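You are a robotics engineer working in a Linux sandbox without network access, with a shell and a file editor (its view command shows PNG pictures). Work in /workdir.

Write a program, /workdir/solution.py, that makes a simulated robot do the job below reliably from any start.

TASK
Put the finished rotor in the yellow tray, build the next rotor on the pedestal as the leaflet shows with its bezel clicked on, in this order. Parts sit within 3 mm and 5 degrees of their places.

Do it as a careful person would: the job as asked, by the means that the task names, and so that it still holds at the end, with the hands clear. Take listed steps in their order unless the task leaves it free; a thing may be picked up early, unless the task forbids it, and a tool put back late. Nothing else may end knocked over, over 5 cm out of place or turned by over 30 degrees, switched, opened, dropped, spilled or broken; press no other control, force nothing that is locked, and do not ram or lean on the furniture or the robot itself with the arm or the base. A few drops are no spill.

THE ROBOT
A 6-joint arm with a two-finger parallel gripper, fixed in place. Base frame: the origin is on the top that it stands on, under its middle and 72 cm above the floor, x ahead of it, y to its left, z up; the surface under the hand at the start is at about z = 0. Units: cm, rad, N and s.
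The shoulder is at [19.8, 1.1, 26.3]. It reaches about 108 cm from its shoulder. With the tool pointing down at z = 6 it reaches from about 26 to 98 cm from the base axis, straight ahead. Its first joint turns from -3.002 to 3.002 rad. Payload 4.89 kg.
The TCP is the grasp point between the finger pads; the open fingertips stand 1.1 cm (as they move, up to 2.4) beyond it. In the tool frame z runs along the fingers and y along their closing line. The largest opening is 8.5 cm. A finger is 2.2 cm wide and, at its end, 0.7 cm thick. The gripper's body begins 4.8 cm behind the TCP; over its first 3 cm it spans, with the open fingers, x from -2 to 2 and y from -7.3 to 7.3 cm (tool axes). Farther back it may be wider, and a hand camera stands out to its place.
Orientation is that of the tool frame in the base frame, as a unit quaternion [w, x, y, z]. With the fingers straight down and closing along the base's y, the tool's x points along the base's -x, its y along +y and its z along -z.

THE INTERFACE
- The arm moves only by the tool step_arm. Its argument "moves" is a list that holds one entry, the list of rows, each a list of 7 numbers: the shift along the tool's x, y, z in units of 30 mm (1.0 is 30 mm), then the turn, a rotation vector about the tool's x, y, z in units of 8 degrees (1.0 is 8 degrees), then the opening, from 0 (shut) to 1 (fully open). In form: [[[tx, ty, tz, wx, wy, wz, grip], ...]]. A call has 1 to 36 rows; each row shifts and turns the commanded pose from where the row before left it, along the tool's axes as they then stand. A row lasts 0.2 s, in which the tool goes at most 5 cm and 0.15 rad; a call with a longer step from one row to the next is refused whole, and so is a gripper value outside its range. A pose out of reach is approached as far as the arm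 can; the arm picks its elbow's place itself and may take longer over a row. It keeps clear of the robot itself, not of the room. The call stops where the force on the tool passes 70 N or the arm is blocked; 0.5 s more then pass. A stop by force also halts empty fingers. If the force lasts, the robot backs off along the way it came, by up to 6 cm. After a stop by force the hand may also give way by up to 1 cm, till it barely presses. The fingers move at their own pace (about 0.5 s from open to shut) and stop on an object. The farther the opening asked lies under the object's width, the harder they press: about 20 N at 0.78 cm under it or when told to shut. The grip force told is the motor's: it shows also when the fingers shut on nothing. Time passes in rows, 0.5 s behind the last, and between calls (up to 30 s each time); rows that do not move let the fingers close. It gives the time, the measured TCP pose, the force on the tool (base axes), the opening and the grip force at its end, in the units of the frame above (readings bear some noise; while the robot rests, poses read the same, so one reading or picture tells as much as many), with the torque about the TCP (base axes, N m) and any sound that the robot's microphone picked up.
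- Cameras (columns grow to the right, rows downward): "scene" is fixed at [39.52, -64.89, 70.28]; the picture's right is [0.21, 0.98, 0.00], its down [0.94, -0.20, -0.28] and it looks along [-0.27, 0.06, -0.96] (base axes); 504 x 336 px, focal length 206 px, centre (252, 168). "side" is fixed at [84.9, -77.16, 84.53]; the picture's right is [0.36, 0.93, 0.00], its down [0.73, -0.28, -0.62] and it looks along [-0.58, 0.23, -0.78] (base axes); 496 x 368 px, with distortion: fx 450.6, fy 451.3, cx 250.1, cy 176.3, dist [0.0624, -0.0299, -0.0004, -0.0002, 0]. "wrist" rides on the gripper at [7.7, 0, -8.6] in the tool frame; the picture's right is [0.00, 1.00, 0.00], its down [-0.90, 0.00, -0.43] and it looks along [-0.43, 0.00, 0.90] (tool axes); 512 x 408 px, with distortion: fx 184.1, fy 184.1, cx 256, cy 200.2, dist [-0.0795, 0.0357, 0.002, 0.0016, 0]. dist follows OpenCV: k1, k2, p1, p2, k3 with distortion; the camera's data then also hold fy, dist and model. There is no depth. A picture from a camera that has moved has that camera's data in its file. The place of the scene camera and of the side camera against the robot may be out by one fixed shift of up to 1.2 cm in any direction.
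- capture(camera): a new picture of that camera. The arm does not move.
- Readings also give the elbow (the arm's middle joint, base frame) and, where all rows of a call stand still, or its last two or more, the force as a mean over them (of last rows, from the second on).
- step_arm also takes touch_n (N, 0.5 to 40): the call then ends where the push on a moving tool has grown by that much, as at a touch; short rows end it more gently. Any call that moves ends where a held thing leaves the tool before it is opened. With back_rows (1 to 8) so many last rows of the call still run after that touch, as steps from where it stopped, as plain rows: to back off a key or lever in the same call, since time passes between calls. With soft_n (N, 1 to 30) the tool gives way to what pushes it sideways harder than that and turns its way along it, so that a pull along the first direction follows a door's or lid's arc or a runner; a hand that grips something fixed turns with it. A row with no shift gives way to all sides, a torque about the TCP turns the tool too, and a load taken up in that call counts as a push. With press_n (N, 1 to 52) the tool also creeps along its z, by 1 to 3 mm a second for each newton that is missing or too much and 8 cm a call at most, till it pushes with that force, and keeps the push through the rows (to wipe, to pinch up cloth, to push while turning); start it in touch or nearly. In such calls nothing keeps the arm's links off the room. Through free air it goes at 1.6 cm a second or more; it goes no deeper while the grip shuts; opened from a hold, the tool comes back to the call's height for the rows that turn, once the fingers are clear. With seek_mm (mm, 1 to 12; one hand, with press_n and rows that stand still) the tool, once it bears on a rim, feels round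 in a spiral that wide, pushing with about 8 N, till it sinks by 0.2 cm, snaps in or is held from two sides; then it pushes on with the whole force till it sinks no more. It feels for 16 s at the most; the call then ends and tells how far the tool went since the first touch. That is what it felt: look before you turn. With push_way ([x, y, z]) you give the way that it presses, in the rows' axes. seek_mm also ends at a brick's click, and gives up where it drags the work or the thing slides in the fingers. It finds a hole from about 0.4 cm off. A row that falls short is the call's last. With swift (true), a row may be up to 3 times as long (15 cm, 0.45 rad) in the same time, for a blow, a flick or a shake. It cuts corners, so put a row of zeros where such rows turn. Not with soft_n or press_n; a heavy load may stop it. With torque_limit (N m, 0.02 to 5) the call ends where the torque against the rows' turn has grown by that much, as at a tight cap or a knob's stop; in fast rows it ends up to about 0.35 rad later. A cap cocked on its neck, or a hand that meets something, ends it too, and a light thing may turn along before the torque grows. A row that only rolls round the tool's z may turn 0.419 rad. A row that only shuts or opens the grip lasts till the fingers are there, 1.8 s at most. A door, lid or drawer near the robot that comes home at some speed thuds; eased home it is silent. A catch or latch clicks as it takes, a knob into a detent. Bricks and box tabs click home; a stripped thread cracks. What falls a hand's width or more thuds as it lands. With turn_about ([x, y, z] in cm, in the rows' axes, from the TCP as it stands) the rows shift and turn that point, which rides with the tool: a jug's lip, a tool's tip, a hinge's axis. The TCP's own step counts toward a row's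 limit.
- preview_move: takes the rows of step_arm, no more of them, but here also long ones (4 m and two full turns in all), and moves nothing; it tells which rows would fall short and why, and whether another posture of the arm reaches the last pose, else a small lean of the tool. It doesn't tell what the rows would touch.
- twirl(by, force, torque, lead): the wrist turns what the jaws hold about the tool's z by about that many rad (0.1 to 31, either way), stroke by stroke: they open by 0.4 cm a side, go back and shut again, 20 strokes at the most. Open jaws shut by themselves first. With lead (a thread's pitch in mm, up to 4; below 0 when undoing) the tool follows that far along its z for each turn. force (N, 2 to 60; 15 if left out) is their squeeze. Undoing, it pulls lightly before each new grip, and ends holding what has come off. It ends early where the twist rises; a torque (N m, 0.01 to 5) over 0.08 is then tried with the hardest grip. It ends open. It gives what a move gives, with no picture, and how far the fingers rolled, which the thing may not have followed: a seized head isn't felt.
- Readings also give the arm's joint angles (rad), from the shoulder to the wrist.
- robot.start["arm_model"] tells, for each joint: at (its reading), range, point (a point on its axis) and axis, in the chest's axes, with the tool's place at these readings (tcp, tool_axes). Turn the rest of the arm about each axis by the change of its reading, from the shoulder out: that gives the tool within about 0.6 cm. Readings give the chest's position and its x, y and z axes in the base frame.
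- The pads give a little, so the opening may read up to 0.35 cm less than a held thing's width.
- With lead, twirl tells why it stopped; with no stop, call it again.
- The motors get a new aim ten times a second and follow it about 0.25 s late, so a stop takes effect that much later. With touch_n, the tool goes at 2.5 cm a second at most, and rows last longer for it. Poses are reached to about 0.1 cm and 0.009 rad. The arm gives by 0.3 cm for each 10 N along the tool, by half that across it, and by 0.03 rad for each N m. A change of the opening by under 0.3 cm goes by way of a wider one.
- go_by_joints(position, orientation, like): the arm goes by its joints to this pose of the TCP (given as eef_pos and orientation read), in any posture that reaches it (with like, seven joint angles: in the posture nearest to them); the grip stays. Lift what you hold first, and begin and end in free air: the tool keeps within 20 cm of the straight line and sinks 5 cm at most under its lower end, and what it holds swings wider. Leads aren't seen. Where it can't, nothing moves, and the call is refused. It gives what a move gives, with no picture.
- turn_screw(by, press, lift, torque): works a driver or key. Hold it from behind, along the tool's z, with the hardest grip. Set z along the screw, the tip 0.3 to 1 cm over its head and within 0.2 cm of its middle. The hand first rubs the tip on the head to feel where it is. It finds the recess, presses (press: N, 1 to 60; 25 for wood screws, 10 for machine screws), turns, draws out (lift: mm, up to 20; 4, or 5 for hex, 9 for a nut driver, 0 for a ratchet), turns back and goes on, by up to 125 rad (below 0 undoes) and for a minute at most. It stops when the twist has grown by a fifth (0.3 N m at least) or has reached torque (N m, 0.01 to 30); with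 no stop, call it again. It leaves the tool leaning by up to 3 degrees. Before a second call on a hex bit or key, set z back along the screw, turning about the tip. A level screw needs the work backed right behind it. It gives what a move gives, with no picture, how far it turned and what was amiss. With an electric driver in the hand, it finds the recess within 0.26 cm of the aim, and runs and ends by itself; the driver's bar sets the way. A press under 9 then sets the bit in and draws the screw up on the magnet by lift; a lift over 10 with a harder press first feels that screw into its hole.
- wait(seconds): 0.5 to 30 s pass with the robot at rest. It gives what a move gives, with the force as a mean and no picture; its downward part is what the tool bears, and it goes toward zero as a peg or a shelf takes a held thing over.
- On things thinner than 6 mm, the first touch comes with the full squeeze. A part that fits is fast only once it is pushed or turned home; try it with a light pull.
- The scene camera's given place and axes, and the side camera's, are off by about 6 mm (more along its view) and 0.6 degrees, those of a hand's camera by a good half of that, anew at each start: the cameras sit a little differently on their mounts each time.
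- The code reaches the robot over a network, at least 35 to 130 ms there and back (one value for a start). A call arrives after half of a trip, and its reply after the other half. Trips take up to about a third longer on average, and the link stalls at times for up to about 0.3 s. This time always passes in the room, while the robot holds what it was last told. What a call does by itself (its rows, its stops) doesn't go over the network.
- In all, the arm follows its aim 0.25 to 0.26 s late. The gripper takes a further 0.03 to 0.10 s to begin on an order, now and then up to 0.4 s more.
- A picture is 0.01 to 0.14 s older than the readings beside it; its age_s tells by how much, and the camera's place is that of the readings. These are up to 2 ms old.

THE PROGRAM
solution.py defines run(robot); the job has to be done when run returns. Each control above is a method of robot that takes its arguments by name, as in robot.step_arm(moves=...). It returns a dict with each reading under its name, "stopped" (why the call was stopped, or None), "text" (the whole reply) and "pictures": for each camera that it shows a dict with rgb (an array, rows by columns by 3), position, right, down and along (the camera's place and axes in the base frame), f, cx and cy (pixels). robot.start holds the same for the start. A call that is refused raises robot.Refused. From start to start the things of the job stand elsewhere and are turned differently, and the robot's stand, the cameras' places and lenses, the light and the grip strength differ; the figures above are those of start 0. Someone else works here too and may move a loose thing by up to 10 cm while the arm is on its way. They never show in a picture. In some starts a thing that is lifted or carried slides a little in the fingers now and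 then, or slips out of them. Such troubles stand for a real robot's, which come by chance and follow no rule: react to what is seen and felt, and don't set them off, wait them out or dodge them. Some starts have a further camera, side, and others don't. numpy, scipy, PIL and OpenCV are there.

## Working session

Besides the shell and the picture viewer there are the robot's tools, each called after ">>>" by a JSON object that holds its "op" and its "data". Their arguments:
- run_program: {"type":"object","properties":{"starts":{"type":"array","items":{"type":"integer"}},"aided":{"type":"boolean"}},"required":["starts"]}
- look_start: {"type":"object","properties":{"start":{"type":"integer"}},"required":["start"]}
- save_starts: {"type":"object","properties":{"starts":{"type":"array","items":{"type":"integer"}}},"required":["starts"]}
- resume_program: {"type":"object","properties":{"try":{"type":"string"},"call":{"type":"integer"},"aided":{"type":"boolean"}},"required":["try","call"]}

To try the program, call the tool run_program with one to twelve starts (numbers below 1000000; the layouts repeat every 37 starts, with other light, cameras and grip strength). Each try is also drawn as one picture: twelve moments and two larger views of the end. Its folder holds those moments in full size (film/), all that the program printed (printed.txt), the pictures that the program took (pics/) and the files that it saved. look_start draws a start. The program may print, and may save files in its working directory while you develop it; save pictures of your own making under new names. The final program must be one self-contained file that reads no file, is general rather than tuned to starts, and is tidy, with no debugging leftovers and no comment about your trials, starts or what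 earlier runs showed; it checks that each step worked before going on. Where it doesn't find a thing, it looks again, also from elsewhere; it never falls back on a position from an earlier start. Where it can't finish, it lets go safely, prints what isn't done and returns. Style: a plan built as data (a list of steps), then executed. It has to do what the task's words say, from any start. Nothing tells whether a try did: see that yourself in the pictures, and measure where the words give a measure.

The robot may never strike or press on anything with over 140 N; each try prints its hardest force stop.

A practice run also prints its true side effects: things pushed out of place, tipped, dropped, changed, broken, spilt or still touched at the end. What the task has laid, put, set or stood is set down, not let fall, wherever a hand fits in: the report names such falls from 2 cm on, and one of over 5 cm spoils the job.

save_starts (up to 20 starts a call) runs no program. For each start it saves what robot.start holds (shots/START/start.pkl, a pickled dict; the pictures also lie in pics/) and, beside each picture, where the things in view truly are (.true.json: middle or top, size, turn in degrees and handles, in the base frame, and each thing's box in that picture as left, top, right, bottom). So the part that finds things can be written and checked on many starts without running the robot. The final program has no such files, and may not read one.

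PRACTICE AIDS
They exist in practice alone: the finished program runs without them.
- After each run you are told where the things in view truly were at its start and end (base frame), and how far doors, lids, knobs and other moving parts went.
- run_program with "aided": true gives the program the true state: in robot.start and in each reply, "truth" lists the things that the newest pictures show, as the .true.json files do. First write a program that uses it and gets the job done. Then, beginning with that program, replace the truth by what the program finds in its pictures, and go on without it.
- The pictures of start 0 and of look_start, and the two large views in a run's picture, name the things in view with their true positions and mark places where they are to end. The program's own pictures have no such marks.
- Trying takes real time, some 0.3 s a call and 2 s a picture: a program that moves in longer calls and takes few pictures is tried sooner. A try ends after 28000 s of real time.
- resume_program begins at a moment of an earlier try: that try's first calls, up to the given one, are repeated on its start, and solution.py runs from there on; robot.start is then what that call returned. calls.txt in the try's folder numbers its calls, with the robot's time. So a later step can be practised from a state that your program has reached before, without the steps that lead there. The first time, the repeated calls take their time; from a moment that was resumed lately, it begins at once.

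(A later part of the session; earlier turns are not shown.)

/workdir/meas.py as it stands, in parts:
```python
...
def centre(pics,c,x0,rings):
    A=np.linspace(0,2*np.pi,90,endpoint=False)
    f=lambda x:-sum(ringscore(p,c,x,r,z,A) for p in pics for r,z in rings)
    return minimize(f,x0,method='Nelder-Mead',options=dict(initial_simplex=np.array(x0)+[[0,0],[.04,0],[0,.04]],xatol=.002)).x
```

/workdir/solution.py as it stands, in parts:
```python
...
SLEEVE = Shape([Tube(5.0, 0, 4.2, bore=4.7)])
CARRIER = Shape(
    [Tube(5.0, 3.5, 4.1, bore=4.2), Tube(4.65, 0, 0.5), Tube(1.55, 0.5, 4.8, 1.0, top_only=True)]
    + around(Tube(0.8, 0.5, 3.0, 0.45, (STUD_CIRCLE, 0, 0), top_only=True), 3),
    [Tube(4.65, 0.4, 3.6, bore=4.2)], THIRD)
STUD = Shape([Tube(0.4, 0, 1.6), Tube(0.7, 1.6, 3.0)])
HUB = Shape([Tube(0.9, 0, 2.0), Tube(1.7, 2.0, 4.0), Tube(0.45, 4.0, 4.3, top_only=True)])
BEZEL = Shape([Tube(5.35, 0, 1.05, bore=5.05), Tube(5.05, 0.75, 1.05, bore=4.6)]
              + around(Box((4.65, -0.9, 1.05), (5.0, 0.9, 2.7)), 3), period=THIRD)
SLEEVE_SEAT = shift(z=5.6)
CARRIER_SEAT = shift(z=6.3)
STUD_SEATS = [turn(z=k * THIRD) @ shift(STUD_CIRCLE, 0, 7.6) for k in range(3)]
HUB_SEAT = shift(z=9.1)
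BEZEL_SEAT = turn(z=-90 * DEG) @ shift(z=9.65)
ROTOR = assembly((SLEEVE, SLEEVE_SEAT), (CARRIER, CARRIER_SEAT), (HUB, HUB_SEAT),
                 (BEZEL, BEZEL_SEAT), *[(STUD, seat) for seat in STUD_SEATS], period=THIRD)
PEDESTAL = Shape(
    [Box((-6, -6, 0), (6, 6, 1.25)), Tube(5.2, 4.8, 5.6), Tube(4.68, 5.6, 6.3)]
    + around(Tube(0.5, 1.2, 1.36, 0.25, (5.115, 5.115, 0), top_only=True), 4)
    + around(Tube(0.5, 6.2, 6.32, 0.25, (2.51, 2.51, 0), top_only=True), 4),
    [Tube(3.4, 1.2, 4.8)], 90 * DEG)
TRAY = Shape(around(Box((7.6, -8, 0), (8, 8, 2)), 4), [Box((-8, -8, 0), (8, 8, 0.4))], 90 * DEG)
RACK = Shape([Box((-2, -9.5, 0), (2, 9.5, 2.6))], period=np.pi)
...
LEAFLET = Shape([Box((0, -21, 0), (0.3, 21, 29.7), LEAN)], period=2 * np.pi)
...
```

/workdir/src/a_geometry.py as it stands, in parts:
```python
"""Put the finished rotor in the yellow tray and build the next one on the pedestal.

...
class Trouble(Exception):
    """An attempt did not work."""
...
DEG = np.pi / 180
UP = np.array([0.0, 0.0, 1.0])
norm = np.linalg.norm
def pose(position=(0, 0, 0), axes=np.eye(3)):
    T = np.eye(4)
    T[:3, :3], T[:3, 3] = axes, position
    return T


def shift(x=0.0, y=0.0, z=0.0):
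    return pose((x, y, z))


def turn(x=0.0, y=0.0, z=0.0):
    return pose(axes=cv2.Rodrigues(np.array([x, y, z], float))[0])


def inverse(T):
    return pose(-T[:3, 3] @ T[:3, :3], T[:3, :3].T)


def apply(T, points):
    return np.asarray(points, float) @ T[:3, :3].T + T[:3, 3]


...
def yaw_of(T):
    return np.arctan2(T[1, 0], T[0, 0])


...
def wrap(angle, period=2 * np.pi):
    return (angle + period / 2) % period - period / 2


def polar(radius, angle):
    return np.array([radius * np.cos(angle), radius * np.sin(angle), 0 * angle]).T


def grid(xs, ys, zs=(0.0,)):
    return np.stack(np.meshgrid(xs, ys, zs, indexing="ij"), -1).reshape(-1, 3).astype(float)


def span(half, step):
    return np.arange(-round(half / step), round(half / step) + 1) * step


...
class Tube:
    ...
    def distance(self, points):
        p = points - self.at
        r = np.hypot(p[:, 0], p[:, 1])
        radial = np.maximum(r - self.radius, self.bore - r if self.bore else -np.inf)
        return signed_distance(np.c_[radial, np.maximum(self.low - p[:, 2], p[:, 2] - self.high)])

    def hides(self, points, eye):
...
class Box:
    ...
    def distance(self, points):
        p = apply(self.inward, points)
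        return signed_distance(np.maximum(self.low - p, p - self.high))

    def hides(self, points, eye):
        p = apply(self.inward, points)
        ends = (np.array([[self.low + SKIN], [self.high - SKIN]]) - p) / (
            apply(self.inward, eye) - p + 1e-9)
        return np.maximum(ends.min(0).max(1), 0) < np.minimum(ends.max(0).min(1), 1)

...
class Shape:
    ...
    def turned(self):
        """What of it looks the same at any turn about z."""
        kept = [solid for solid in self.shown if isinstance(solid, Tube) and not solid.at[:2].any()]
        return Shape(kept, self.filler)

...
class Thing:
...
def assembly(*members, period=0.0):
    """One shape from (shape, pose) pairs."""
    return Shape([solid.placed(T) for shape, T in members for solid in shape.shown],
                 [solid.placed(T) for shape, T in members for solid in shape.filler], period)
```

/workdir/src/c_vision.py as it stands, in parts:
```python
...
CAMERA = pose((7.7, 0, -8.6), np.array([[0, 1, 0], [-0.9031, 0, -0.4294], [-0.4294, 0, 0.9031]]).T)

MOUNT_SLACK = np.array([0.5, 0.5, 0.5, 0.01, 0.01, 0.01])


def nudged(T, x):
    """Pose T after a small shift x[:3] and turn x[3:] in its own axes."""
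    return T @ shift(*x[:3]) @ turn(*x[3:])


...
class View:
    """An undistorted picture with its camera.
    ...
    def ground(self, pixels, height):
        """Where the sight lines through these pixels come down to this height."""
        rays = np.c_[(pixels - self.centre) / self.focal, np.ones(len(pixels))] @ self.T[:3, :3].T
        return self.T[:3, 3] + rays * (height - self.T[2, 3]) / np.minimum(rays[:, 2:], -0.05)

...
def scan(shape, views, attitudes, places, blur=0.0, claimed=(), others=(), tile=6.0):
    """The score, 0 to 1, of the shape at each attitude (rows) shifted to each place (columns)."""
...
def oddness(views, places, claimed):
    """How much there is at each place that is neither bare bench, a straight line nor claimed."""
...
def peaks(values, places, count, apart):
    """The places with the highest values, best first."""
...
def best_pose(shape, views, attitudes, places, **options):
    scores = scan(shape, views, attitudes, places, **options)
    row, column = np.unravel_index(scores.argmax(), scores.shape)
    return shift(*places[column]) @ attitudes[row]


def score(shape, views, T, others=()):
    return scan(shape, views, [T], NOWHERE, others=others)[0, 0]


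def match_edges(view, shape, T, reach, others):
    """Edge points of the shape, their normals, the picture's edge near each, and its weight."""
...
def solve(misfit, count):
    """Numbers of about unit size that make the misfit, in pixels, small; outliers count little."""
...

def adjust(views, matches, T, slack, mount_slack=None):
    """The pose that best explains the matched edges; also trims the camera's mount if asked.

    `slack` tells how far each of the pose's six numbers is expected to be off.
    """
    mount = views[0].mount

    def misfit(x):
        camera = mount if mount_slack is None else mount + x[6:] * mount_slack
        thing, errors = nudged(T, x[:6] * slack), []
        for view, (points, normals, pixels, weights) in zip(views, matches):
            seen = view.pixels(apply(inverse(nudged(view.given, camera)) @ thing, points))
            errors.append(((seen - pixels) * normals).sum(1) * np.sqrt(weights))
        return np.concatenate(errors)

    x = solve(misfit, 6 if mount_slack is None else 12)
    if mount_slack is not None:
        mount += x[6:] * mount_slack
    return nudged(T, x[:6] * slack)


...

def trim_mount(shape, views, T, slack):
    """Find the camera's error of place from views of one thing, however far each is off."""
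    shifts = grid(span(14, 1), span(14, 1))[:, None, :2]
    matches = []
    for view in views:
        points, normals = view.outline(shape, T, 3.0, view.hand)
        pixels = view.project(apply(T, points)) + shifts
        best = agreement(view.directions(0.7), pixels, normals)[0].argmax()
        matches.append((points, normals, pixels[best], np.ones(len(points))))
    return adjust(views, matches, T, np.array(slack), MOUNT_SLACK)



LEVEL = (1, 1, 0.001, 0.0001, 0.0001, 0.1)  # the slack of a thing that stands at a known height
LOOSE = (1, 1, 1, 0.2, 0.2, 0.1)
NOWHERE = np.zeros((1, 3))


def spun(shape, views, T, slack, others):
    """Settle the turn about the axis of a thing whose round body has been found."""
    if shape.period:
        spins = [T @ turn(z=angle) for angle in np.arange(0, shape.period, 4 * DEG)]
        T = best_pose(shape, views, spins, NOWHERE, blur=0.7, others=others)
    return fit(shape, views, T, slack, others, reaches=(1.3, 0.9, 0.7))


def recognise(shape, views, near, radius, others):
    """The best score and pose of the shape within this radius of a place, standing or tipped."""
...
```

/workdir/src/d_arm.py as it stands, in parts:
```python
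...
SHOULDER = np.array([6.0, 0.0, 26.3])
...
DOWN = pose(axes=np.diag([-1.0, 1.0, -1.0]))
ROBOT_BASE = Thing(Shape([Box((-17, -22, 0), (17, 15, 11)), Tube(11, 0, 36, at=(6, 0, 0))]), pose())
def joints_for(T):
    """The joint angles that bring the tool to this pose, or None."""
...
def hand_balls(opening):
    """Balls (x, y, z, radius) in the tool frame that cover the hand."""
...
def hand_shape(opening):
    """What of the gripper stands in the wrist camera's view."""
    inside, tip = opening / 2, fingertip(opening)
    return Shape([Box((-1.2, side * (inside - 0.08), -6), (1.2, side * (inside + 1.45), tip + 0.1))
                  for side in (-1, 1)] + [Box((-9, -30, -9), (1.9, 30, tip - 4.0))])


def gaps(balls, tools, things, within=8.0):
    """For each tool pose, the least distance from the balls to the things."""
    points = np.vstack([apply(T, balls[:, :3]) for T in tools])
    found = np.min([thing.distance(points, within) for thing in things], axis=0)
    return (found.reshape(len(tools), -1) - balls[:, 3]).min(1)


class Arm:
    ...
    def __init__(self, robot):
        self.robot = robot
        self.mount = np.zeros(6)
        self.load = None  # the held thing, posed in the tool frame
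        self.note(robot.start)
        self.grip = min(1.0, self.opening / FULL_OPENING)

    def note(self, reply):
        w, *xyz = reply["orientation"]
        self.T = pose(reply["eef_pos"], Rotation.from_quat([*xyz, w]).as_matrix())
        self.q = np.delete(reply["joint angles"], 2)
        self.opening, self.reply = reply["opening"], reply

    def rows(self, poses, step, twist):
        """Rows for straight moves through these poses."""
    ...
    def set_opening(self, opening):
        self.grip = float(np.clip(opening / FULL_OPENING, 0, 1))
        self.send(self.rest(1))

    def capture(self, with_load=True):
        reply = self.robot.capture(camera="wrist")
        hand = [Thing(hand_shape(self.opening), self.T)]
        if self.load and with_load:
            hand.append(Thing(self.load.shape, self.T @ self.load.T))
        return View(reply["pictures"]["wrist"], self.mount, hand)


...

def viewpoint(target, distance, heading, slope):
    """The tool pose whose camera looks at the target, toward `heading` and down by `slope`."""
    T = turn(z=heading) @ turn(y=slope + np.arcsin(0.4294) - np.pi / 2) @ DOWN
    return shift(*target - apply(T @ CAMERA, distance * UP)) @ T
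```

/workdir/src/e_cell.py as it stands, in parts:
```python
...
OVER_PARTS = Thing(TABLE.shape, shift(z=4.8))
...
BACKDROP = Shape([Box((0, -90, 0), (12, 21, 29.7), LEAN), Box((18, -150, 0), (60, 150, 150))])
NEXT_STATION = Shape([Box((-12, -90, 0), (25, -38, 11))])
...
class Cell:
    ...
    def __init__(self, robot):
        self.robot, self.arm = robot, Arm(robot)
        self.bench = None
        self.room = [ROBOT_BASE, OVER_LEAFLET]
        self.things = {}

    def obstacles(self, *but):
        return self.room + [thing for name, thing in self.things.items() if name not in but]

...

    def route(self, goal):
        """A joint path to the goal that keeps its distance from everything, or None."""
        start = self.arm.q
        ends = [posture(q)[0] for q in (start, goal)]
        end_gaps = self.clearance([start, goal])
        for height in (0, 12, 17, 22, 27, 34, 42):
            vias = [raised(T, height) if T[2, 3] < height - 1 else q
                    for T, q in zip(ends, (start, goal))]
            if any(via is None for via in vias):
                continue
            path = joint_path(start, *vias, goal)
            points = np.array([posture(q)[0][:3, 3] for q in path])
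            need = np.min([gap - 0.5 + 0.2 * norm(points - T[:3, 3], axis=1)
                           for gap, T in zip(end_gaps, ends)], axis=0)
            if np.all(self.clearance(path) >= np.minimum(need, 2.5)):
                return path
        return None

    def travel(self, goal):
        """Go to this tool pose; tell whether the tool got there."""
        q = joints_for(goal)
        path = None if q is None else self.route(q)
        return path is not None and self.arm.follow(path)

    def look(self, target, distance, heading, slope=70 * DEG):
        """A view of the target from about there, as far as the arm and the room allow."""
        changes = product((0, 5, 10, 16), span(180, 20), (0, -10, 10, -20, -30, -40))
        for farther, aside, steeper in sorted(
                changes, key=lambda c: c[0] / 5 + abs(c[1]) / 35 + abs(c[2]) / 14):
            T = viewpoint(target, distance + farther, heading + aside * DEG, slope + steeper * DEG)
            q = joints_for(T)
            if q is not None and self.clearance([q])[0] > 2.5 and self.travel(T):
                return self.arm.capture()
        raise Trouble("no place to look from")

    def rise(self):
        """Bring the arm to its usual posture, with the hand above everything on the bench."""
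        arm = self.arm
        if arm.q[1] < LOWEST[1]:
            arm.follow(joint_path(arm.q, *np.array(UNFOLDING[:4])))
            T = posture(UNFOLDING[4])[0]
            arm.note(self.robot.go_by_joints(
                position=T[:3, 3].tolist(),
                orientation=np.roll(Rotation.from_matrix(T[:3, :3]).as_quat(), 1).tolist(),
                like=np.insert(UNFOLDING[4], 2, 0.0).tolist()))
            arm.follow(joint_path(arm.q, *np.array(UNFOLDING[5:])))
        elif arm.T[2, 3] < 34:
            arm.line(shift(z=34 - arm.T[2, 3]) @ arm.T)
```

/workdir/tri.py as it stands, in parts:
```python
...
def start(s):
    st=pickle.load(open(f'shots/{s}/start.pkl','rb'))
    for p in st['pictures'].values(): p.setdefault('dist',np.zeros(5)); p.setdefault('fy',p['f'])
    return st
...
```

```bash
cd /workdir; wc -l ex*.py base.py; cat ex9.py | head -90; ls runs | tr '\n' ' '; sed -n 1,60p runs/015_start12/printed.txt | cut -c1-260
```

```text
   35 ex1.py
   23 ex10.py
   17 ex11.py
   52 ex2.py
   21 ex3.py
   40 ex4.py
   29 ex5.py
   14 ex6.py
   51 ex7.py
   34 ex8.py
   34 ex9.py
   53 base.py
  403 total
def TIP(w): return float(np.interp(w,[0,0.8,2.1,3.8,6.0,8.5],[2.37,2.41,2.41,2.27,1.87,1.08]))
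def run(robot):
    a=Arm(robot)
    C=np.array([43.913,-26.774,0])
    def say(tag):
        r=a.rep; extra=[l for l in r['text'].split('\n') if not l.startswith(('clock','eef','orient','ft_','wrist_t','opening','gripper_f','joint','elbow','chest','mean','stopped in row'))]
        print(tag,a.p.round(2),'F',r.get('mean force',r['ft_force']),'T',r['wrist_torque'],'o',r['opening'],r['gripper_force'],extra, [k for k in r if k not in robot.start])
    def tru(n='bezel'):
        r=robot.capture(camera='wrist')
        print([(t['name'],t['centre'],t['yaw'],t['tilt'],t['foot_top_z']) for t in r['truth'] if 'centre' in t and n in t['name']])
        return r['truth']
    def go(p,R=None,**k): a.move(p,R,**k)
    def fine(p,R):
        go(p,R)
        for i in range(6):
            e=p-a.p
            if np.hypot(*e[:2])<0.05: break
            a.move(a.p+0.6*e)
    def up(z=22): go([a.p[0],a.p[1],z],None)
    go([78,-28,22],down(0),grip=0.25)
    T=tru(); b=[t for t in T if 'bezel' in t['name']][0]; print(b)
    B=np.array([*b['centre'][:2],0]); ang=np.radians(b['yaw']+240)
    R=down(ang-np.pi/2); y=R[:,1]
    p=B+4.85*y+[0,0,1.3+2.4]
    fine(p+[0,0,3],R); a.shot('pre'); fine(p,R); say('at'); a.shot('pre'); a.hand(0); say('grip'); go(a.p+[0,0,2],step=0.5); up(); a.take(robot.wait(seconds=1)); say('held'); a.shot('held'); tru()
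    R=down(np.radians(60)-np.pi/2); y=R[:,1]
    p=C+4.85*y+[0,0,9.65+1.3+2.4]
    go([p[0],p[1],22],R); fine(p+[0,0,3],R); fine(p+[0,0,1.3],R); a.shot('over'); print('goal',p); tru()
    a.move(p-[0,0,0.4],None,step=0.15,touch_n=3); say('touch'); tru()
    for f in (5,10,15,20,30,40):
        a.run([[0,0,0,0,0,0,0]]*10,press_n=f); say(f'press {f}'); a.shot('in'); tru()
    a.move(a.p+[0,0,0.01]); say('ease')
    a.hand(0.2); say('open'); go(a.p+[0,0,3],step=1); up(); tru(''); a.shot('end')
    a.dump()
003_start0 004_start0 005_start0 006_start9 007_start29 008_start29 009_start29 010_start29 011_start29 012_start29 013_start29 014_start12 015_start12 016_start12 017_start12 018_start12 019_start12 020_start0 021_start29 021_start7 022_start0 022_start11 022_start12 022_start18 022_start20 022_start26 022_start32 022_start34 022_start4 022_start8 grip [ 33.54 -37.34   4.62] F [0.23, 0.22, 0.16] T [-0.01, -0.02, 0.01] o 0.4 31.5 []
held [ 33.57 -37.24  21.93] F [0.02, -0.18, -0.91] T [0.05, -0.05, 0.02] o 0.4 31.4 []
goal [ 46.651516   -22.77112227  10.19      ]
stopped stopped in row 9: the force on the tool changed by as much as was asked; the commanded pose now lies on the row's line, as far along as the tool got
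touch [ 46.66 -22.78  10.23] F [-0.4, -0.9, 0.2] T [0.02, -0.05, 0.02] o 0.4 31.8 []
press [ 46.66 -22.76  10.23] F [-0.02, -1.54, 8.38] T [-0.03, 0.0, 0.07] o 0.4 31.3 []
ease [ 46.67 -22.77  10.23] F [-1.6, -1.3, 9.3] T [-0.01, 0.04, 0.04] o 0.4 31.6 []
open [ 46.67 -22.78  10.23] F [-0.16, 0.15, -0.05] T [0.02, -0.01, 0.03] o 1.66 0.0 []
[('aluminium sleeve', [44.0, -26.7, 7.7], 91.0, 0, [5.6, 9.8])]
grip [ 17.01 -45.6    5.81] F [0.21, -0.22, 0.4] T [-0.01, -0.02, -0.01] o 3.02 35.2 []
held [ 17.19 -45.63  22.19] F [-0.01, 0.13, -1.33] T [0.0, 0.04, 0.03] o 3.02 34.4 []
goal [ 43.913      -26.774       12.02764706]
stopped stopped in row 28: the force on the tool changed by as much as was asked; the commanded pose now lies on the row's line, as far along as the tool got
touch [ 43.96 -26.71  12.11] F [-0.2, 0.4, 0.1] T [-0.03, -0.04, 0.03] o 3.02 34.6 []
press [ 43.98 -26.73  12.1 ] F [0.06, 0.92, 8.15] T [0.25, -0.08, -0.08] o 3.02 35.1 []
ease [ 43.96 -26.72  12.1 ] F [0.4, -2.1, 7.1] T [-0.08, -0.07, -0.13] o 3.02 34.4 []
open [ 43.96 -26.71  12.1 ] F [-0.05, -0.13, 0.26] T [-0.02, 0.03, 0.0] o 3.84 0.1 []
[('aluminium sleeve', [44.0, -26.8, 7.7], 91.0, 0, [5.6, 9.8]), ('moulded carrier', [44.0, -26.7, 8.7], 60.0, 0, [6.3, 11.1])]
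grip [ 71.84 -36.35   4.52] F [0.18, 0.14, 0.12] T [-0.02, -0.01, 0.01] o 1.36 34.8 []
held [ 71.65 -36.27  22.09] F [0.16, -0.06, -0.39] T [-0.01, -0.04, 0.02] o 1.36 35.1 []
goal [ 43.913 -29.474  12.16 ]
stopped stopped in row 15: the force on the tool changed by as much as was asked; the commanded pose now lies on the row's line, as far along as the tool got
touch [ 44.02 -29.44  12.15] F [-0.7, 0.5, -0.1] T [-0.03, 0.02, 0.04] o 1.36 35.2 []
press [ 44.05 -29.5   12.13] F [-0.07, 2.12, 9.92] T [0.03, 0.06, -0.01] o 1.36 34.3 []
ease [ 44.07 -29.51  12.12] F [-0.3, 0.8, 7.5] T [-0.03, -0.01, 0.0] o 1.36 35.0 []
open [ 44.07 -29.51  12.11] F [0.0, 0.04, 0.16] T [0.02, 0.03, -0.01] o 1.76 0.1 []
[('aluminium sleeve', [44.0, -26.8, 7.7], 91.0, 0, [5.6, 9.8]), ('moulded carrier', [44.1, -26.9, 8.7], 62.0, 0, [6.3, 11.1]), ('drive stud', [44.2, -29.8, 9.1], -150.0, 0, [7.6, 10.6])]
grip [ 65.19 -38.07   5.04] F [-4.31, 1.06, 15.04] T [-0.13, 0.09, -0.03] o 1.41 34.9 []
held [ 65.03 -37.96  22.14] F [0.05, 0.16, -0.15] T [-0.02, 0.0, 0.0] o 1.41 34.7 []
goal [ 46.25126859 -25.424       12.16      ]
stopped stopped in row 3: the force on the tool changed by as much as was asked; the commanded pose now lies on the row's line, as far along as the tool got
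touch [ 46.35 -25.45  14.18] F [-0.7, 0.1, 1.0] T [-0.01, -0.01, -0.01] o 1.41 34.9 []
press [ 46.4  -25.53  14.17] F [-0.28, 1.27, 9.19] T [0.07, 0.0, -0.01] o 1.34 35.2 []
ease [ 46.35 -25.46  13.76] F [0.3, 0.7, -0.1] T [0.0, -0.05, 0.0] o 1.34 35.0 []
open [ 46.35 -25.48  13.79] F [0.2, -0.13, 0.15] T [0.01, 0.02, -0.02] o 1.76 0.1 []
[('aluminium sleeve', [43.9, -26.8, 7.7], 92.0, 0, [5.6, 9.8]), ('moulded carrier', [43.9, -26.8, 8.7], 63.0, 0, [6.3, 11.1]), ('drive stud', [44.1, -29.7, 9.1], -148.0, 0, [7.6, 10.6]), ('drive stud', [46.3, -25.2, 9.1], 143.0, 0, [7.6, 10.6])]
grip [ 43.12 -42.14   4.65] F [-0.22, 0.15, 0.38] T [-0.02, -0.01, -0.01] o 3.34 34.5 []
held [ 43.04 -42.26  22.12] F [0.05, 0.16, -1.89] T [0.03, 0.03, 0.03] o 3.34 34.8 []
goal [ 43.913      -26.774       13.85294118]
stopped stopped in row 18: the force on the tool changed by as much as was asked; the commanded pose now lies on the row's line, as far along as the tool got
touch [ 43.93 -26.87  13.79] F [-1.0, -0.1, -2.3] T [0.03, -0.01, -0.01] o 3.34 34.7 []
press [ 43.93 -26.88  13.77] F [-2.41, 2.11, 7.98] T [0.02, -0.08, 0.01] o 3.34 34.8 []
ease [ 43.93 -26.89  13.77] F [-2.1, 1.7, 8.8] T [-0.05, -0.04, 0.02] o 3.34 34.5 []
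open [ 43.93 -26.89  13.76] F [0.03, -0.07, 0.09] T [0.04, 0.0, 0.02] o 4.29 0.1 []
[('aluminium sleeve', [43.9, -26.8, 7.7], 92.0, 0, [5.6, 9.8]), ('moulded carrier', [43.9, -26.9, 8.7], 63.0, 0, [6.3, 11.1]), ('drive stud', [44.1, -29.8, 9.1], -148.0, 0, [7.6, 10.6]), ('drive stud', [46.4, -25.2, 9.1], 143.0, 0, [7.6, 10.6]), ('steel hub', 
```

```bash
cd /workdir; cat ex11.py | head -60; for r in 018 019 020; do for d in runs/${r}_*; do echo $d; head -c 2500 $d/printed.txt; done; done
```

```text
def run(robot):
    a=Arm(robot)
    s=robot.start['pictures']['side']; c=np.array(s['position']); al=np.array(s['along']); dn=np.array(s['down']); rt=np.array(s['right'])
    p=c+50*al+9*dn
    def ortho(x,z):
        z=z/np.linalg.norm(z); x=x-z*(x@z); x/=np.linalg.norm(x); return np.array([x,np.cross(z,x),z]).T
    def goj(p,R):
        q0=np.delete(a.q,2); q1=ik(p,R); print(q1)
        n=int(np.abs(q1-q0).max()/0.05)+1
        a.run(a.rows([fk(q0+(q1-q0)*t) for t in np.arange(1,n+1)/n])); a.move(p,R)
    a.move(a.p+[0,0,8])
    goj(p,ortho(al,dn))
    for g in (1,0.6,0.25,0):
        a.hand(g); a.shot('y','side'); a.shot('w')
    goj(p,ortho(rt,dn)); a.shot('x','side')
    goj(p,ortho(-al,dn)); a.shot('y2','side')
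    a.dump()
runs/018_start12
[ 43.91 -26.76  15.94] 2.98
-- (0, 0) soft [-0.01  0.    0.  ]
stopped stopped in row 8: the force on the tool changed by as much as was asked; the commanded pose now lies on the row's line, as far along as the tool got
touch [-0.02  0.03 -0.96] F [0.9, -0.3, -1.4] o 2.98 128 []
soft [ 0.03 -0.03 -3.83] F [0.45, -0.26, 0.59] o 2.98 133 []
-- (0.15, 0) soft [ 0.15 -0.04 -0.01]
stopped stopped in row 28: the force on the tool changed by as much as was asked; the commanded pose now lies on the row's line, as far along as the tool got
touch [ 0.19 -0.01 -3.82] F [-0.3, 0.3, 0.0] o 2.98 142 []
soft [ 0.18  0.01 -3.83] F [-0.35, 0.41, 4.37] o 2.98 147 []
-- (0, -0.15) soft [-0.01 -0.18 -0.02]
stopped stopped in row 28: the force on the tool changed by as much as was asked; the commanded pose now lies on the row's line, as far along as the tool got
touch [ 0.09 -0.16 -3.85] F [0.3, 0.8, -0.1] o 2.98 161 []
soft [ 0.12 -0.16 -3.86] F [0.06, 0.94, 4.61] o 2.98 166 []
-- (-0.3, 0) soft [-0.28  0.03  0.  ]
stopped stopped in row 5: the force on the tool changed by as much as was asked; the commanded pose now lies on the row's line, as far along as the tool got
touch [-0.16 -0.08 -0.43] F [0.6, 0.1, 0.6] o 2.98 173 []
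soft [ 0.23 -0.09 -1.25] F [1.92, -0.46, 2.53] o 2.98 178 []
-- (0, 0.3) soft [-0.03  0.3   0.  ]
stopped stopped in row 6: the force on the tool changed by as much as was asked; the commanded pose now lies on the row's line, as far along as the tool got
touch [-0.04  0.25 -0.46] F [0.3, -0.1, -0.8] o 2.98 186 []
soft [-0.02  0.12 -0.57] F [-0.56, -1.22, 4.23] o 2.98 190 []
-- (0, 0) seek [ 0.05 -0.02  0.01]
stopped stopped in row 7: the force on the tool changed by as much as was asked; the commanded pose now lies on the row's line, as far along as the tool got
touch [ 0.03  0.02 -0.62] F [0.4, 0.7, -1.7] o 2.98 196 []
stopped stopped in row 4: it sank and bears again, or is held from two sides; the commanded pose is now the measured one
seek [ 0.64 -0.32 -1.56] F [2.4, -1.75, 6.17] o 2.98 207 ['the tool went since the first touch: [0.58, -0.3, -0.85]']
-- (0.15, 0) seek [ 0.18 -0.03 -0.03]
stopped stopped in row 8: the force on the tool changed by as much as was asked; the commanded pose now lies on the row's line, as far along as the tool got
touch [ 0.18 -0.05 -0.78] F [0.5, 0.0, -2.5] o 2.98 214 []
stopped stopped in row 4: it sank and bears again, or is held from two sides; the commanded pose is now the measured one
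seek [ 0.89 -0.56 -1.44] F [2.2,runs/019_start12
[ 43.94 -29.44  14.05] 1.38
-- (0, 0) soft [0. 0. 0.]
stopped stopped in row 17: the force on the tool changed by as much as was asked; the commanded pose now lies on the row's line, as far along as the tool got
touch [ 0.03 -0.01 -1.92] F [0.0, -0.4, -0.5] o 1.38 165 []
soft [ 0.04 -0.03 -1.93] F [-0.7, 0.95, 5.55] o 1.38 169 []
-- (0.15, 0) soft [ 0.16 -0.02  0.02]
stopped stopped in row 17: the force on the tool changed by as much as was asked; the commanded pose now lies on the row's line, as far along as the tool got
touch [ 0.11  0.   -1.92] F [1.0, 0.5, 0.0] o 1.38 177 []
soft [ 0.13  0.   -1.93] F [-0.85, 0.62, 5.8] o 1.38 182 []
-- (0, -0.15) soft [-0.01 -0.12 -0.03]
stopped stopped in row 16: the force on the tool changed by as much as was asked; the commanded pose now lies on the row's line, as far along as the tool got
touch [ 0.05 -0.06 -1.91] F [0.1, -0.2, -0.1] o 1.38 188 []
soft [ 0.06 -0.07 -1.91] F [-0.65, 1.21, 5.6] o 1.38 192 []
-- (-0.3, 0) soft [-0.31 -0.02  0.02]
stopped stopped in row 5: the force on the tool changed by as much as was asked; the commanded pose now lies on the row's line, as far along as the tool got
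touch [-0.24  0.02 -0.33] F [0.8, -0.5, 0.5] o 1.38 196 []
soft [-0.22 -0.01 -0.34] F [-0.62, 0.97, 5.47] o 1.38 201 []
-- (0, 0.3) soft [-0.06  0.29 -0.02]
stopped stopped in row 4: the force on the tool changed by as much as was asked; the commanded pose now lies on the row's line, as far along as the tool got
touch [-0.04  0.28 -0.32] F [-0.2, 0.3, 0.2] o 1.38 209 []
soft [-0.02  0.25 -0.33] F [-0.71, 1.02, 5.6] o 1.38 214 []
-- (0, 0) seek [-0.04  0.02 -0.02]
stopped stopped in row 16: the force on the tool changed by as much as was asked; the commanded pose now lies on the row's line, as far along as the tool got
touch [-0.03  0.01 -1.91] F [-0.6, 0.3, -0.4] o 1.38 220 []
stopped stopped in row 4: it sank and bears again, or is held from two sides; the commanded pose is now the measured one
seek [-0.18 -0.23 -1.92] F [-0.04, -0.17, 7.65] o 1.38 226 ['the tool went since the first touch: [-0.16, -0.23, 0.0]']
-- (0.15, 0) seek [ 0.11 -0.01  0.  ]
stopped stopped in row 4: the force on the tool changed by as much as was asked; the commanded pose now lies on the row's line, as far along as the tool got
touch [ 0.13  0.13 -0.33] F [-0.3, 0.1, 0.1] o 1.38 230 []
stopped stopped in row 4: it sank and bears again, or is held from two sides; the commanded pose is now the measured one
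seek [-0.16  0.08 -1.95] F [-0.57, 0.46,runs/020_start0
[-1.19294815  0.67010883  1.19292163  2.57220842  0.96055231 -0.58884804]
[-1.19294815  0.67010883  1.19292163  2.57220842  0.96055231  0.98196064]
[-1.19294815  0.67010883  1.19292163  2.57220842  0.96055231  2.55274461]
```

```bash
cd /workdir; python - <<'E'
s=open('src/c_vision.py').read()
# constants first, pivot for fits
s=s.replace('''

MOUNT_SLACK = np.array([0.5, 0.5, 0.5, 0.01, 0.01, 0.01])
''','''# A slack tells how far each of a pose's six numbers (shifts, then turns) is expected to be off.
MOUNT_SLACK = np.array([0.5, 0.5, 0.5, 0.01, 0.01, 0.01])
LEVEL = np.array([1, 1, 0, 0, 0, 0.1])
LOOSE = np.array([1, 1, 1, 0.2, 0.2, 0.1])
NOWHERE = np.zeros((1, 3))
''')
s=s.replace('''
LEVEL = (1, 1, 0.001, 0.0001, 0.0001, 0.1)  # the slack of a thing that stands at a known height
LOOSE = (1, 1, 1, 0.2, 0.2, 0.1)
NOWHERE = np.zeros((1, 3))
''','')
a=s.index('def adjust('); b=s.index('def trim_mount(')
s=s[:a]+'''def adjust(views, matches, T, slack, pivot=pose(), mount_slack=None):
    """The pose that best explains the matched edges; also trims the camera's mount if asked.

    The slack holds for the frame `pivot`, given in the thing's own.
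    """
    mount = views[0].mount

    def moved(x):
        return nudged(T @ pivot, x[:6] * slack) @ inverse(pivot)

    def misfit(x):
        camera, errors = mount if mount_slack is None else mount + x[6:] * mount_slack, []
        for view, (points, normals, pixels, weights) in zip(views, matches):
            seen = view.pixels(apply(inverse(nudged(view.given, camera)) @ moved(x), points))
            errors.append(((seen - pixels) * normals).sum(1) * np.sqrt(weights))
        return np.concatenate(errors)

    x = solve(misfit, 6 if mount_slack is None else 12)
    if mount_slack is not None:
        mount += x[6:] * mount_slack
    return moved(x)


def fit(shape, views, T, slack, others=(), reaches=(2.0, 1.3, 0.9, 0.7), **options):
    """Refine a pose that is right to within a few pixels."""
    for reach in reaches:
        matches = [match_edges(view, shape, T, reach, others) for view in views]
        T = adjust(views, matches, T, slack, **options)
    return T


'''+s[b:]
s=s.replace("adjust(views, matches, T, np.array(slack), MOUNT_SLACK)","adjust(views, matches, T, slack, mount_slack=MOUNT_SLACK)")
open('src/c_vision.py','w').write(s)

s=open('src/d_arm.py').read()
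a=s.index('def viewpoint(')
s=s[:a]+'''def viewpoint(target, distance, heading, slope):
    """The tool pose from which the target shows just clear of the fingers, this far away.

    The line of sight runs toward `heading` and down by `slope`.
    """
    sight = CAMERA @ turn(x=12 * DEG)
    T = turn(z=heading) @ turn(y=slope - np.arcsin(sight[2, 2])) @ DOWN
    return shift(*target - apply(T @ sight, distance * UP)) @ T


'''
s=s.replace('''    def capture(self, with_load=True):
        reply = self.robot.capture(camera="wrist")
        hand = [Thing(hand_shape(self.opening), self.T)]
        if self.load and with_load:
            hand.append(Thing(self.load.shape, self.T @ self.load.T))
        return View(reply["pictures"]["wrist"], self.mount, hand)
''','''    def capture(self):
        picture = self.robot.capture(camera="wrist")["pictures"]["wrist"]
        return View(picture, self.mount, [Thing(hand_shape(self.opening), self.T)])
''')
s=s.replace('''        self.opening, self.reply = reply["opening"], reply
''','''        self.opening, self.reply = reply["opening"], reply
        self.heard += str(reply.get("heard", ""))
''').replace('''        self.note(robot.start)
''','''        self.heard = ""
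        self.note(robot.start)
''')
open('src/d_arm.py','w').write(s)

s=open('src/e_cell.py').read()
a=s.index('    def obstacles('); b=s.index('    def route(')
s=s[:a]+'''    def others(self, name=None):
        return [thing for key, thing in self.things.items() if key != name]

    def clearance(self, path, opening=None, things=None):
        """The gap that the arm and the hand keep, per posture; by default that of free travel."""
        balls, load = hand_balls(self.arm.opening if opening is None else opening), self.arm.load
        if things is None:
            things = [OVER_PARTS, *self.others()]
            if load:
                balls = np.vstack([balls, np.pad(apply(load.T, load.shape.corners), ((0, 0), (0, 1)))])
        things = self.room + things
        tools, links = zip(*map(posture, path))
        arm = np.min([thing.distance(np.vstack(links), 12.0) for thing in things], axis=0) - 5.5
        return np.minimum(gaps(balls, tools, things), arm.reshape(len(path), -1).min(1))

'''+s[b:]
a=s.index('    def look('); b=s.index('    def rise(')
s=s[:a]+'''    def look(self, target, distance, heading, slope):
        """A view of the target from about there, as far as the arm and the room allow."""
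        screens = [thing for thing in self.others() if thing.distance(target[None])[0] > 0.7]
        changes = product((0, 3, 6, 10, 16), span(180, 20), (0, -10, 10, -20, 20, -30, -40))
        for farther, aside, steeper in sorted(
                changes, key=lambda c: c[0] / 4 + abs(c[1]) / 35 + abs(c[2]) / 14):
            T = viewpoint(target, distance + farther, heading + aside * DEG, slope + steeper * DEG)
            q = joints_for(T)
            if (q is not None and self.clearance([q])[0] > 2.0
                    and not any(thing.hides(target[None], (T @ CAMERA)[:3, 3]) for thing in screens)
                    and self.travel(T)):
                return self.arm.capture()
        raise Trouble("there is no place to look from")

    def look_around(self, target, distance, sides):
        """Views from several (heading, slope), in degrees; heading 0 is away from the robot."""
        outward = np.arctan2(*(target - SHOULDER)[1::-1])
        headings = [outward + heading * DEG for heading, _ in sides]
        turns = [abs(wrap(heading + np.pi - yaw_of(self.arm.T))) for heading in headings]
        order = list(zip(headings, sides))[::1 if turns[0] < turns[-1] else -1]
        return [self.look(target, distance, heading, slope * DEG) for heading, (_, slope) in order]

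'''+s[b:]
s=s.replace("        self.bench = None\n","")
open('src/e_cell.py','w').write(s)
E
cat > src/f_find.py <<'E'
# ------------------------------------------------------------------------ finding things

STATION = assembly((PEDESTAL, pose()), (ROTOR, pose()), period=2 * np.pi)
WORK_AREA = grid(span(28, 0.4), 8 + span(44, 0.4))  # in the bench frame
SURVEY_STOPS = [(x, y, 0) for k, y in enumerate((-20, 0, 20, 40)) for x in (-12, 4, 20)[::(-1) ** k]]
SIDES = ((-100, 60), (-35, 80), (35, 52), (100, 66))
SURE, LIKELY = 0.3, 0.2  # scores of a part in near views


def yellow_place(view):
    """Where on the bench the largest yellow patch of this view lies, or None."""
    yellow = cv2.inRange(cv2.cvtColor(view.rgb, cv2.COLOR_RGB2HSV), (17, 130, 70), (33, 255, 255))
    count, labels, stats, _ = cv2.connectedComponentsWithStats(yellow)
    if count < 2 or stats[1:, cv2.CC_STAT_AREA].max() < 150:
        return None
    rows, columns = np.nonzero(labels == 1 + stats[1:, cv2.CC_STAT_AREA].argmax())
    return np.median(view.ground(np.c_[columns, rows], 1.0), axis=0) * (1, 1, 0)


class Finder(Cell):
    """Finds the things on the bench and keeps their poses in `things`."""

    def __init__(self, robot):
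        super().__init__(robot)
        self.bench = None
        self.surveys, self.close_ups = {}, []  # views that hold till something is handled

    def station_leads(self):
        """Where to seek the pedestal: by the tray, else all round the robot."""
        for camera in ("scene", "side"):
            if camera in self.robot.start["pictures"]:
                place = yellow_place(View(self.robot.capture(camera=camera)["pictures"][camera]))
                if place is not None and 30 < norm(place) < 110:
                    yield place
        yield from polar(65, np.array([-25, -65, 20, 65, 110]) * DEG)

    def find_station(self):
        """Find the pedestal with the finished rotor, and trim the wrist camera's mount on it."""
        body = STATION.turned()
        for lead in self.station_leads():
            outward = np.arctan2(lead[1], lead[0])
            views = [self.look(lead + apply(turn(z=outward), offset), 44, outward, 74 * DEG)
                     for offset in ((-6, 0, 0), (-20, -10, 0), (-20, 10, 0))]
            places = lead + grid(span(32, 0.8), span(32, 0.8))
            T = best_pose(body, views, [pose()], places, blur=1.0, tile=12)
            views += self.look_around(apply(T, 10 * UP), 32, ((-90, 62), (0, 85), (80, 62), (160, 68)))
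            T = trim_mount(body, views, T, LEVEL)
            T = fit(body, views, T, LEVEL, reaches=(2.0, 1.3), mount_slack=MOUNT_SLACK)
            T = spun(STATION, views[3:], T, LEVEL, ())
            if score(STATION, views[3:], T) > 0.2:
                break
            self.arm.mount[:] = 0
        else:
            raise Trouble("the pedestal with the finished rotor is not in sight")
        self.things = {"pedestal": Thing(PEDESTAL, T), "finished rotor": Thing(ROTOR, T)}
        self.find_furniture(views, T)
        views += self.look_around(apply(T, 8 * UP), 21, ((-130, 55), (-45, 58), (30, 85), (120, 55)))
        self.bench = fit(STATION, views, T, LEVEL, mount_slack=MOUNT_SLACK)
        self.things["pedestal"].T = self.things["finished rotor"].T = self.bench
        self.find_tray(views)

    def find_furniture(self, views, bench):
        """Find the leaflet, which stands across the bench's x, and the rack before it."""
        for name, shape, turns, places in (
                ("leaflet", LEAFLET, span(8, 2), grid(22 + span(6, 0.4), span(16, 0.4))),
                ("rack", RACK, [0], grid(12 + span(8, 0.4), span(30, 0.4)))):
            T = best_pose(shape, views, [bench @ turn(z=angle * DEG) for angle in turns],
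                          places @ bench[:3, :3].T, blur=1.0, others=self.others(), tile=20)
            self.things[name] = Thing(shape, fit(shape, views, T, LEVEL, self.others()))
        self.room = [ROBOT_BASE, Thing(BACKDROP, self.things["leaflet"].T), Thing(NEXT_STATION, bench)]

    def find_tray(self, views):
        """Find the tray in these views, else look for it round the pedestal."""
        others = self.others("tray")
        for stop in (0, 18, 0), (-10, 10, 0), (5, 30, 0), (0, -15, 0):
            places = [place for place in map(yellow_place, views) if place is not None]
            if places:
                near = np.median(places, axis=0) + grid(span(8, 0.5), span(8, 0.5))
                turns = [turn(z=angle * DEG) for angle in range(0, 90, 4)]
                T = best_pose(TRAY, views, turns, near, blur=1.0, others=others, tile=20)
                T = fit(TRAY, views, T, LEVEL, others)
                if score(TRAY, views, T, others) > LIKELY:
                    self.things["tray"] = Thing(TRAY, T)
                    return
            views = self.look_around(apply(self.bench, stop), 34, SIDES[1:3])
        raise Trouble("the tray is not in sight")

    def forget_views(self):
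        self.surveys, self.close_ups = {}, []

    def survey(self, heading):
        if heading not in self.surveys:
            self.surveys[heading] = [
                self.look(apply(self.bench, stop), 30, yaw_of(self.bench) + heading * DEG, 76 * DEG)
                for stop in SURVEY_STOPS]
        return self.surveys[heading]

    def close_up(self, place, distance):
        for seen, views in self.close_ups:
            if norm(seen - place) < 1.5:
                return views
        self.close_ups.append((place, self.look_around(place, distance, SIDES)))
        return self.close_ups[-1][1]

    def leads(self, shape, views, places, others):
        """The places where these views show something like the shape, the likeliest first."""
        solid = self.room + [thing for thing in others if thing.shape is not PEDESTAL]
        places = places[np.min([thing.distance(places + 3 * UP) for thing in solid], axis=0) > 0]
        standing = scan(shape.turned(), views, [pose()], places, 0.8, others, tile=8)[0]
        odd = oddness(views, places + 1.8 * UP, others)
        if shape.size > 3:
            return peaks(standing, places, 1, 8) + peaks(odd, places, 3, 8)
        return peaks(standing + odd, places, 8, 2.2)

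    def find(self, name, shape, last=None):
        """Find a part, first round the place where it last was, then all over the bench."""
        self.things.pop(name, None)
        self.arm.set_opening(0)
        others, area = self.others(), apply(self.bench, WORK_AREA)
        for heading in (None, 0, 80, -80)[last is None:]:
            if heading is None:
                views = self.look_around(last * (1, 1, 0), 28, SIDES)
                places = last * (1, 1, 0) + grid(span(16, 0.4), span(16, 0.4))
            else:
                views, places = self.survey(heading), area
            found = [(0, None)]
            for lead in self.leads(shape, views, places, others):
                near = self.close_up(lead + shape.centre[2] % 5.6 * UP, 14 + 1.2 * shape.size)
                found.append(recognise(shape, near, lead, 1.0 + 0.5 * shape.size, others))
                if found[-1][0] > SURE:
                    break
            merit, T = max(found, key=lambda option: option[0])
            if merit > LIKELY:
                self.things[name] = Thing(shape, T)
                return
        raise Trouble(f"the {name} is not in sight")


E
cat > src/g_job.py <<'E'
# ------------------------------------------------------------------------------- the job

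# grip: where the fingertips' edge crosses the part; they close along its y, turned by a spin.
# width, opening, release: the gap between the fingers when holding, before and after it.
# entry: how far above its seat the part first engages; shorts: how far above it may be let go.
Part = namedtuple("Part", "shape grip spins width opening release entry shorts clicks",
                  defaults=((0,), False))
Step = namedtuple("Step", "name part onto seat")
Grasp = namedtuple("Grasp", "cost grip pick seat")

ACROSS = turn(z=90 * DEG)
A_ROTOR = Part(ROTOR, shift(z=5.5), range(0, 120, 15), 3.35, 5.2, 5.2, 5.0)
A_SLEEVE = Part(SLEEVE, shift(4.8, 0, 2.2) @ ACROSS, (0, 180), 0.4, 2.1, 1.7, 0.7)
A_CARRIER = Part(CARRIER, shift(z=3.5), (0, 30, 60, 90), 3.02, 4.2, 3.8, 3.5)
A_STUD = Part(STUD, shift(z=2.1), (0,), 1.37, 2.5, 1.9, 1.7, (0, 0.4, 0.8))
A_HUB = Part(HUB, shift(z=2.4), (0,), 3.35, 4.6, 4.2, 2.0, (0, 0.4, 0.8))
A_BEZEL = Part(BEZEL, shift(5.0, 0, 1.35) @ ACROSS, (0, 180), 0.35, 1.9, 1.6, 0.8, clicks=True)

PLAN = [Step("finished rotor", A_ROTOR, "tray", shift(z=0.4)),
        Step("sleeve", A_SLEEVE, "pedestal", SLEEVE_SEAT),
        Step("carrier", A_CARRIER, "pedestal", CARRIER_SEAT),
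        Step("first stud", A_STUD, "pedestal", STUD_SEATS[0]),
        Step("second stud", A_STUD, "pedestal", STUD_SEATS[1]),
        Step("third stud", A_STUD, "pedestal", STUD_SEATS[2]),
        Step("hub", A_HUB, "pedestal", HUB_SEAT),
        Step("bezel", A_BEZEL, "pedestal", BEZEL_SEAT)]
E
echo
```

```text
(no output)
```

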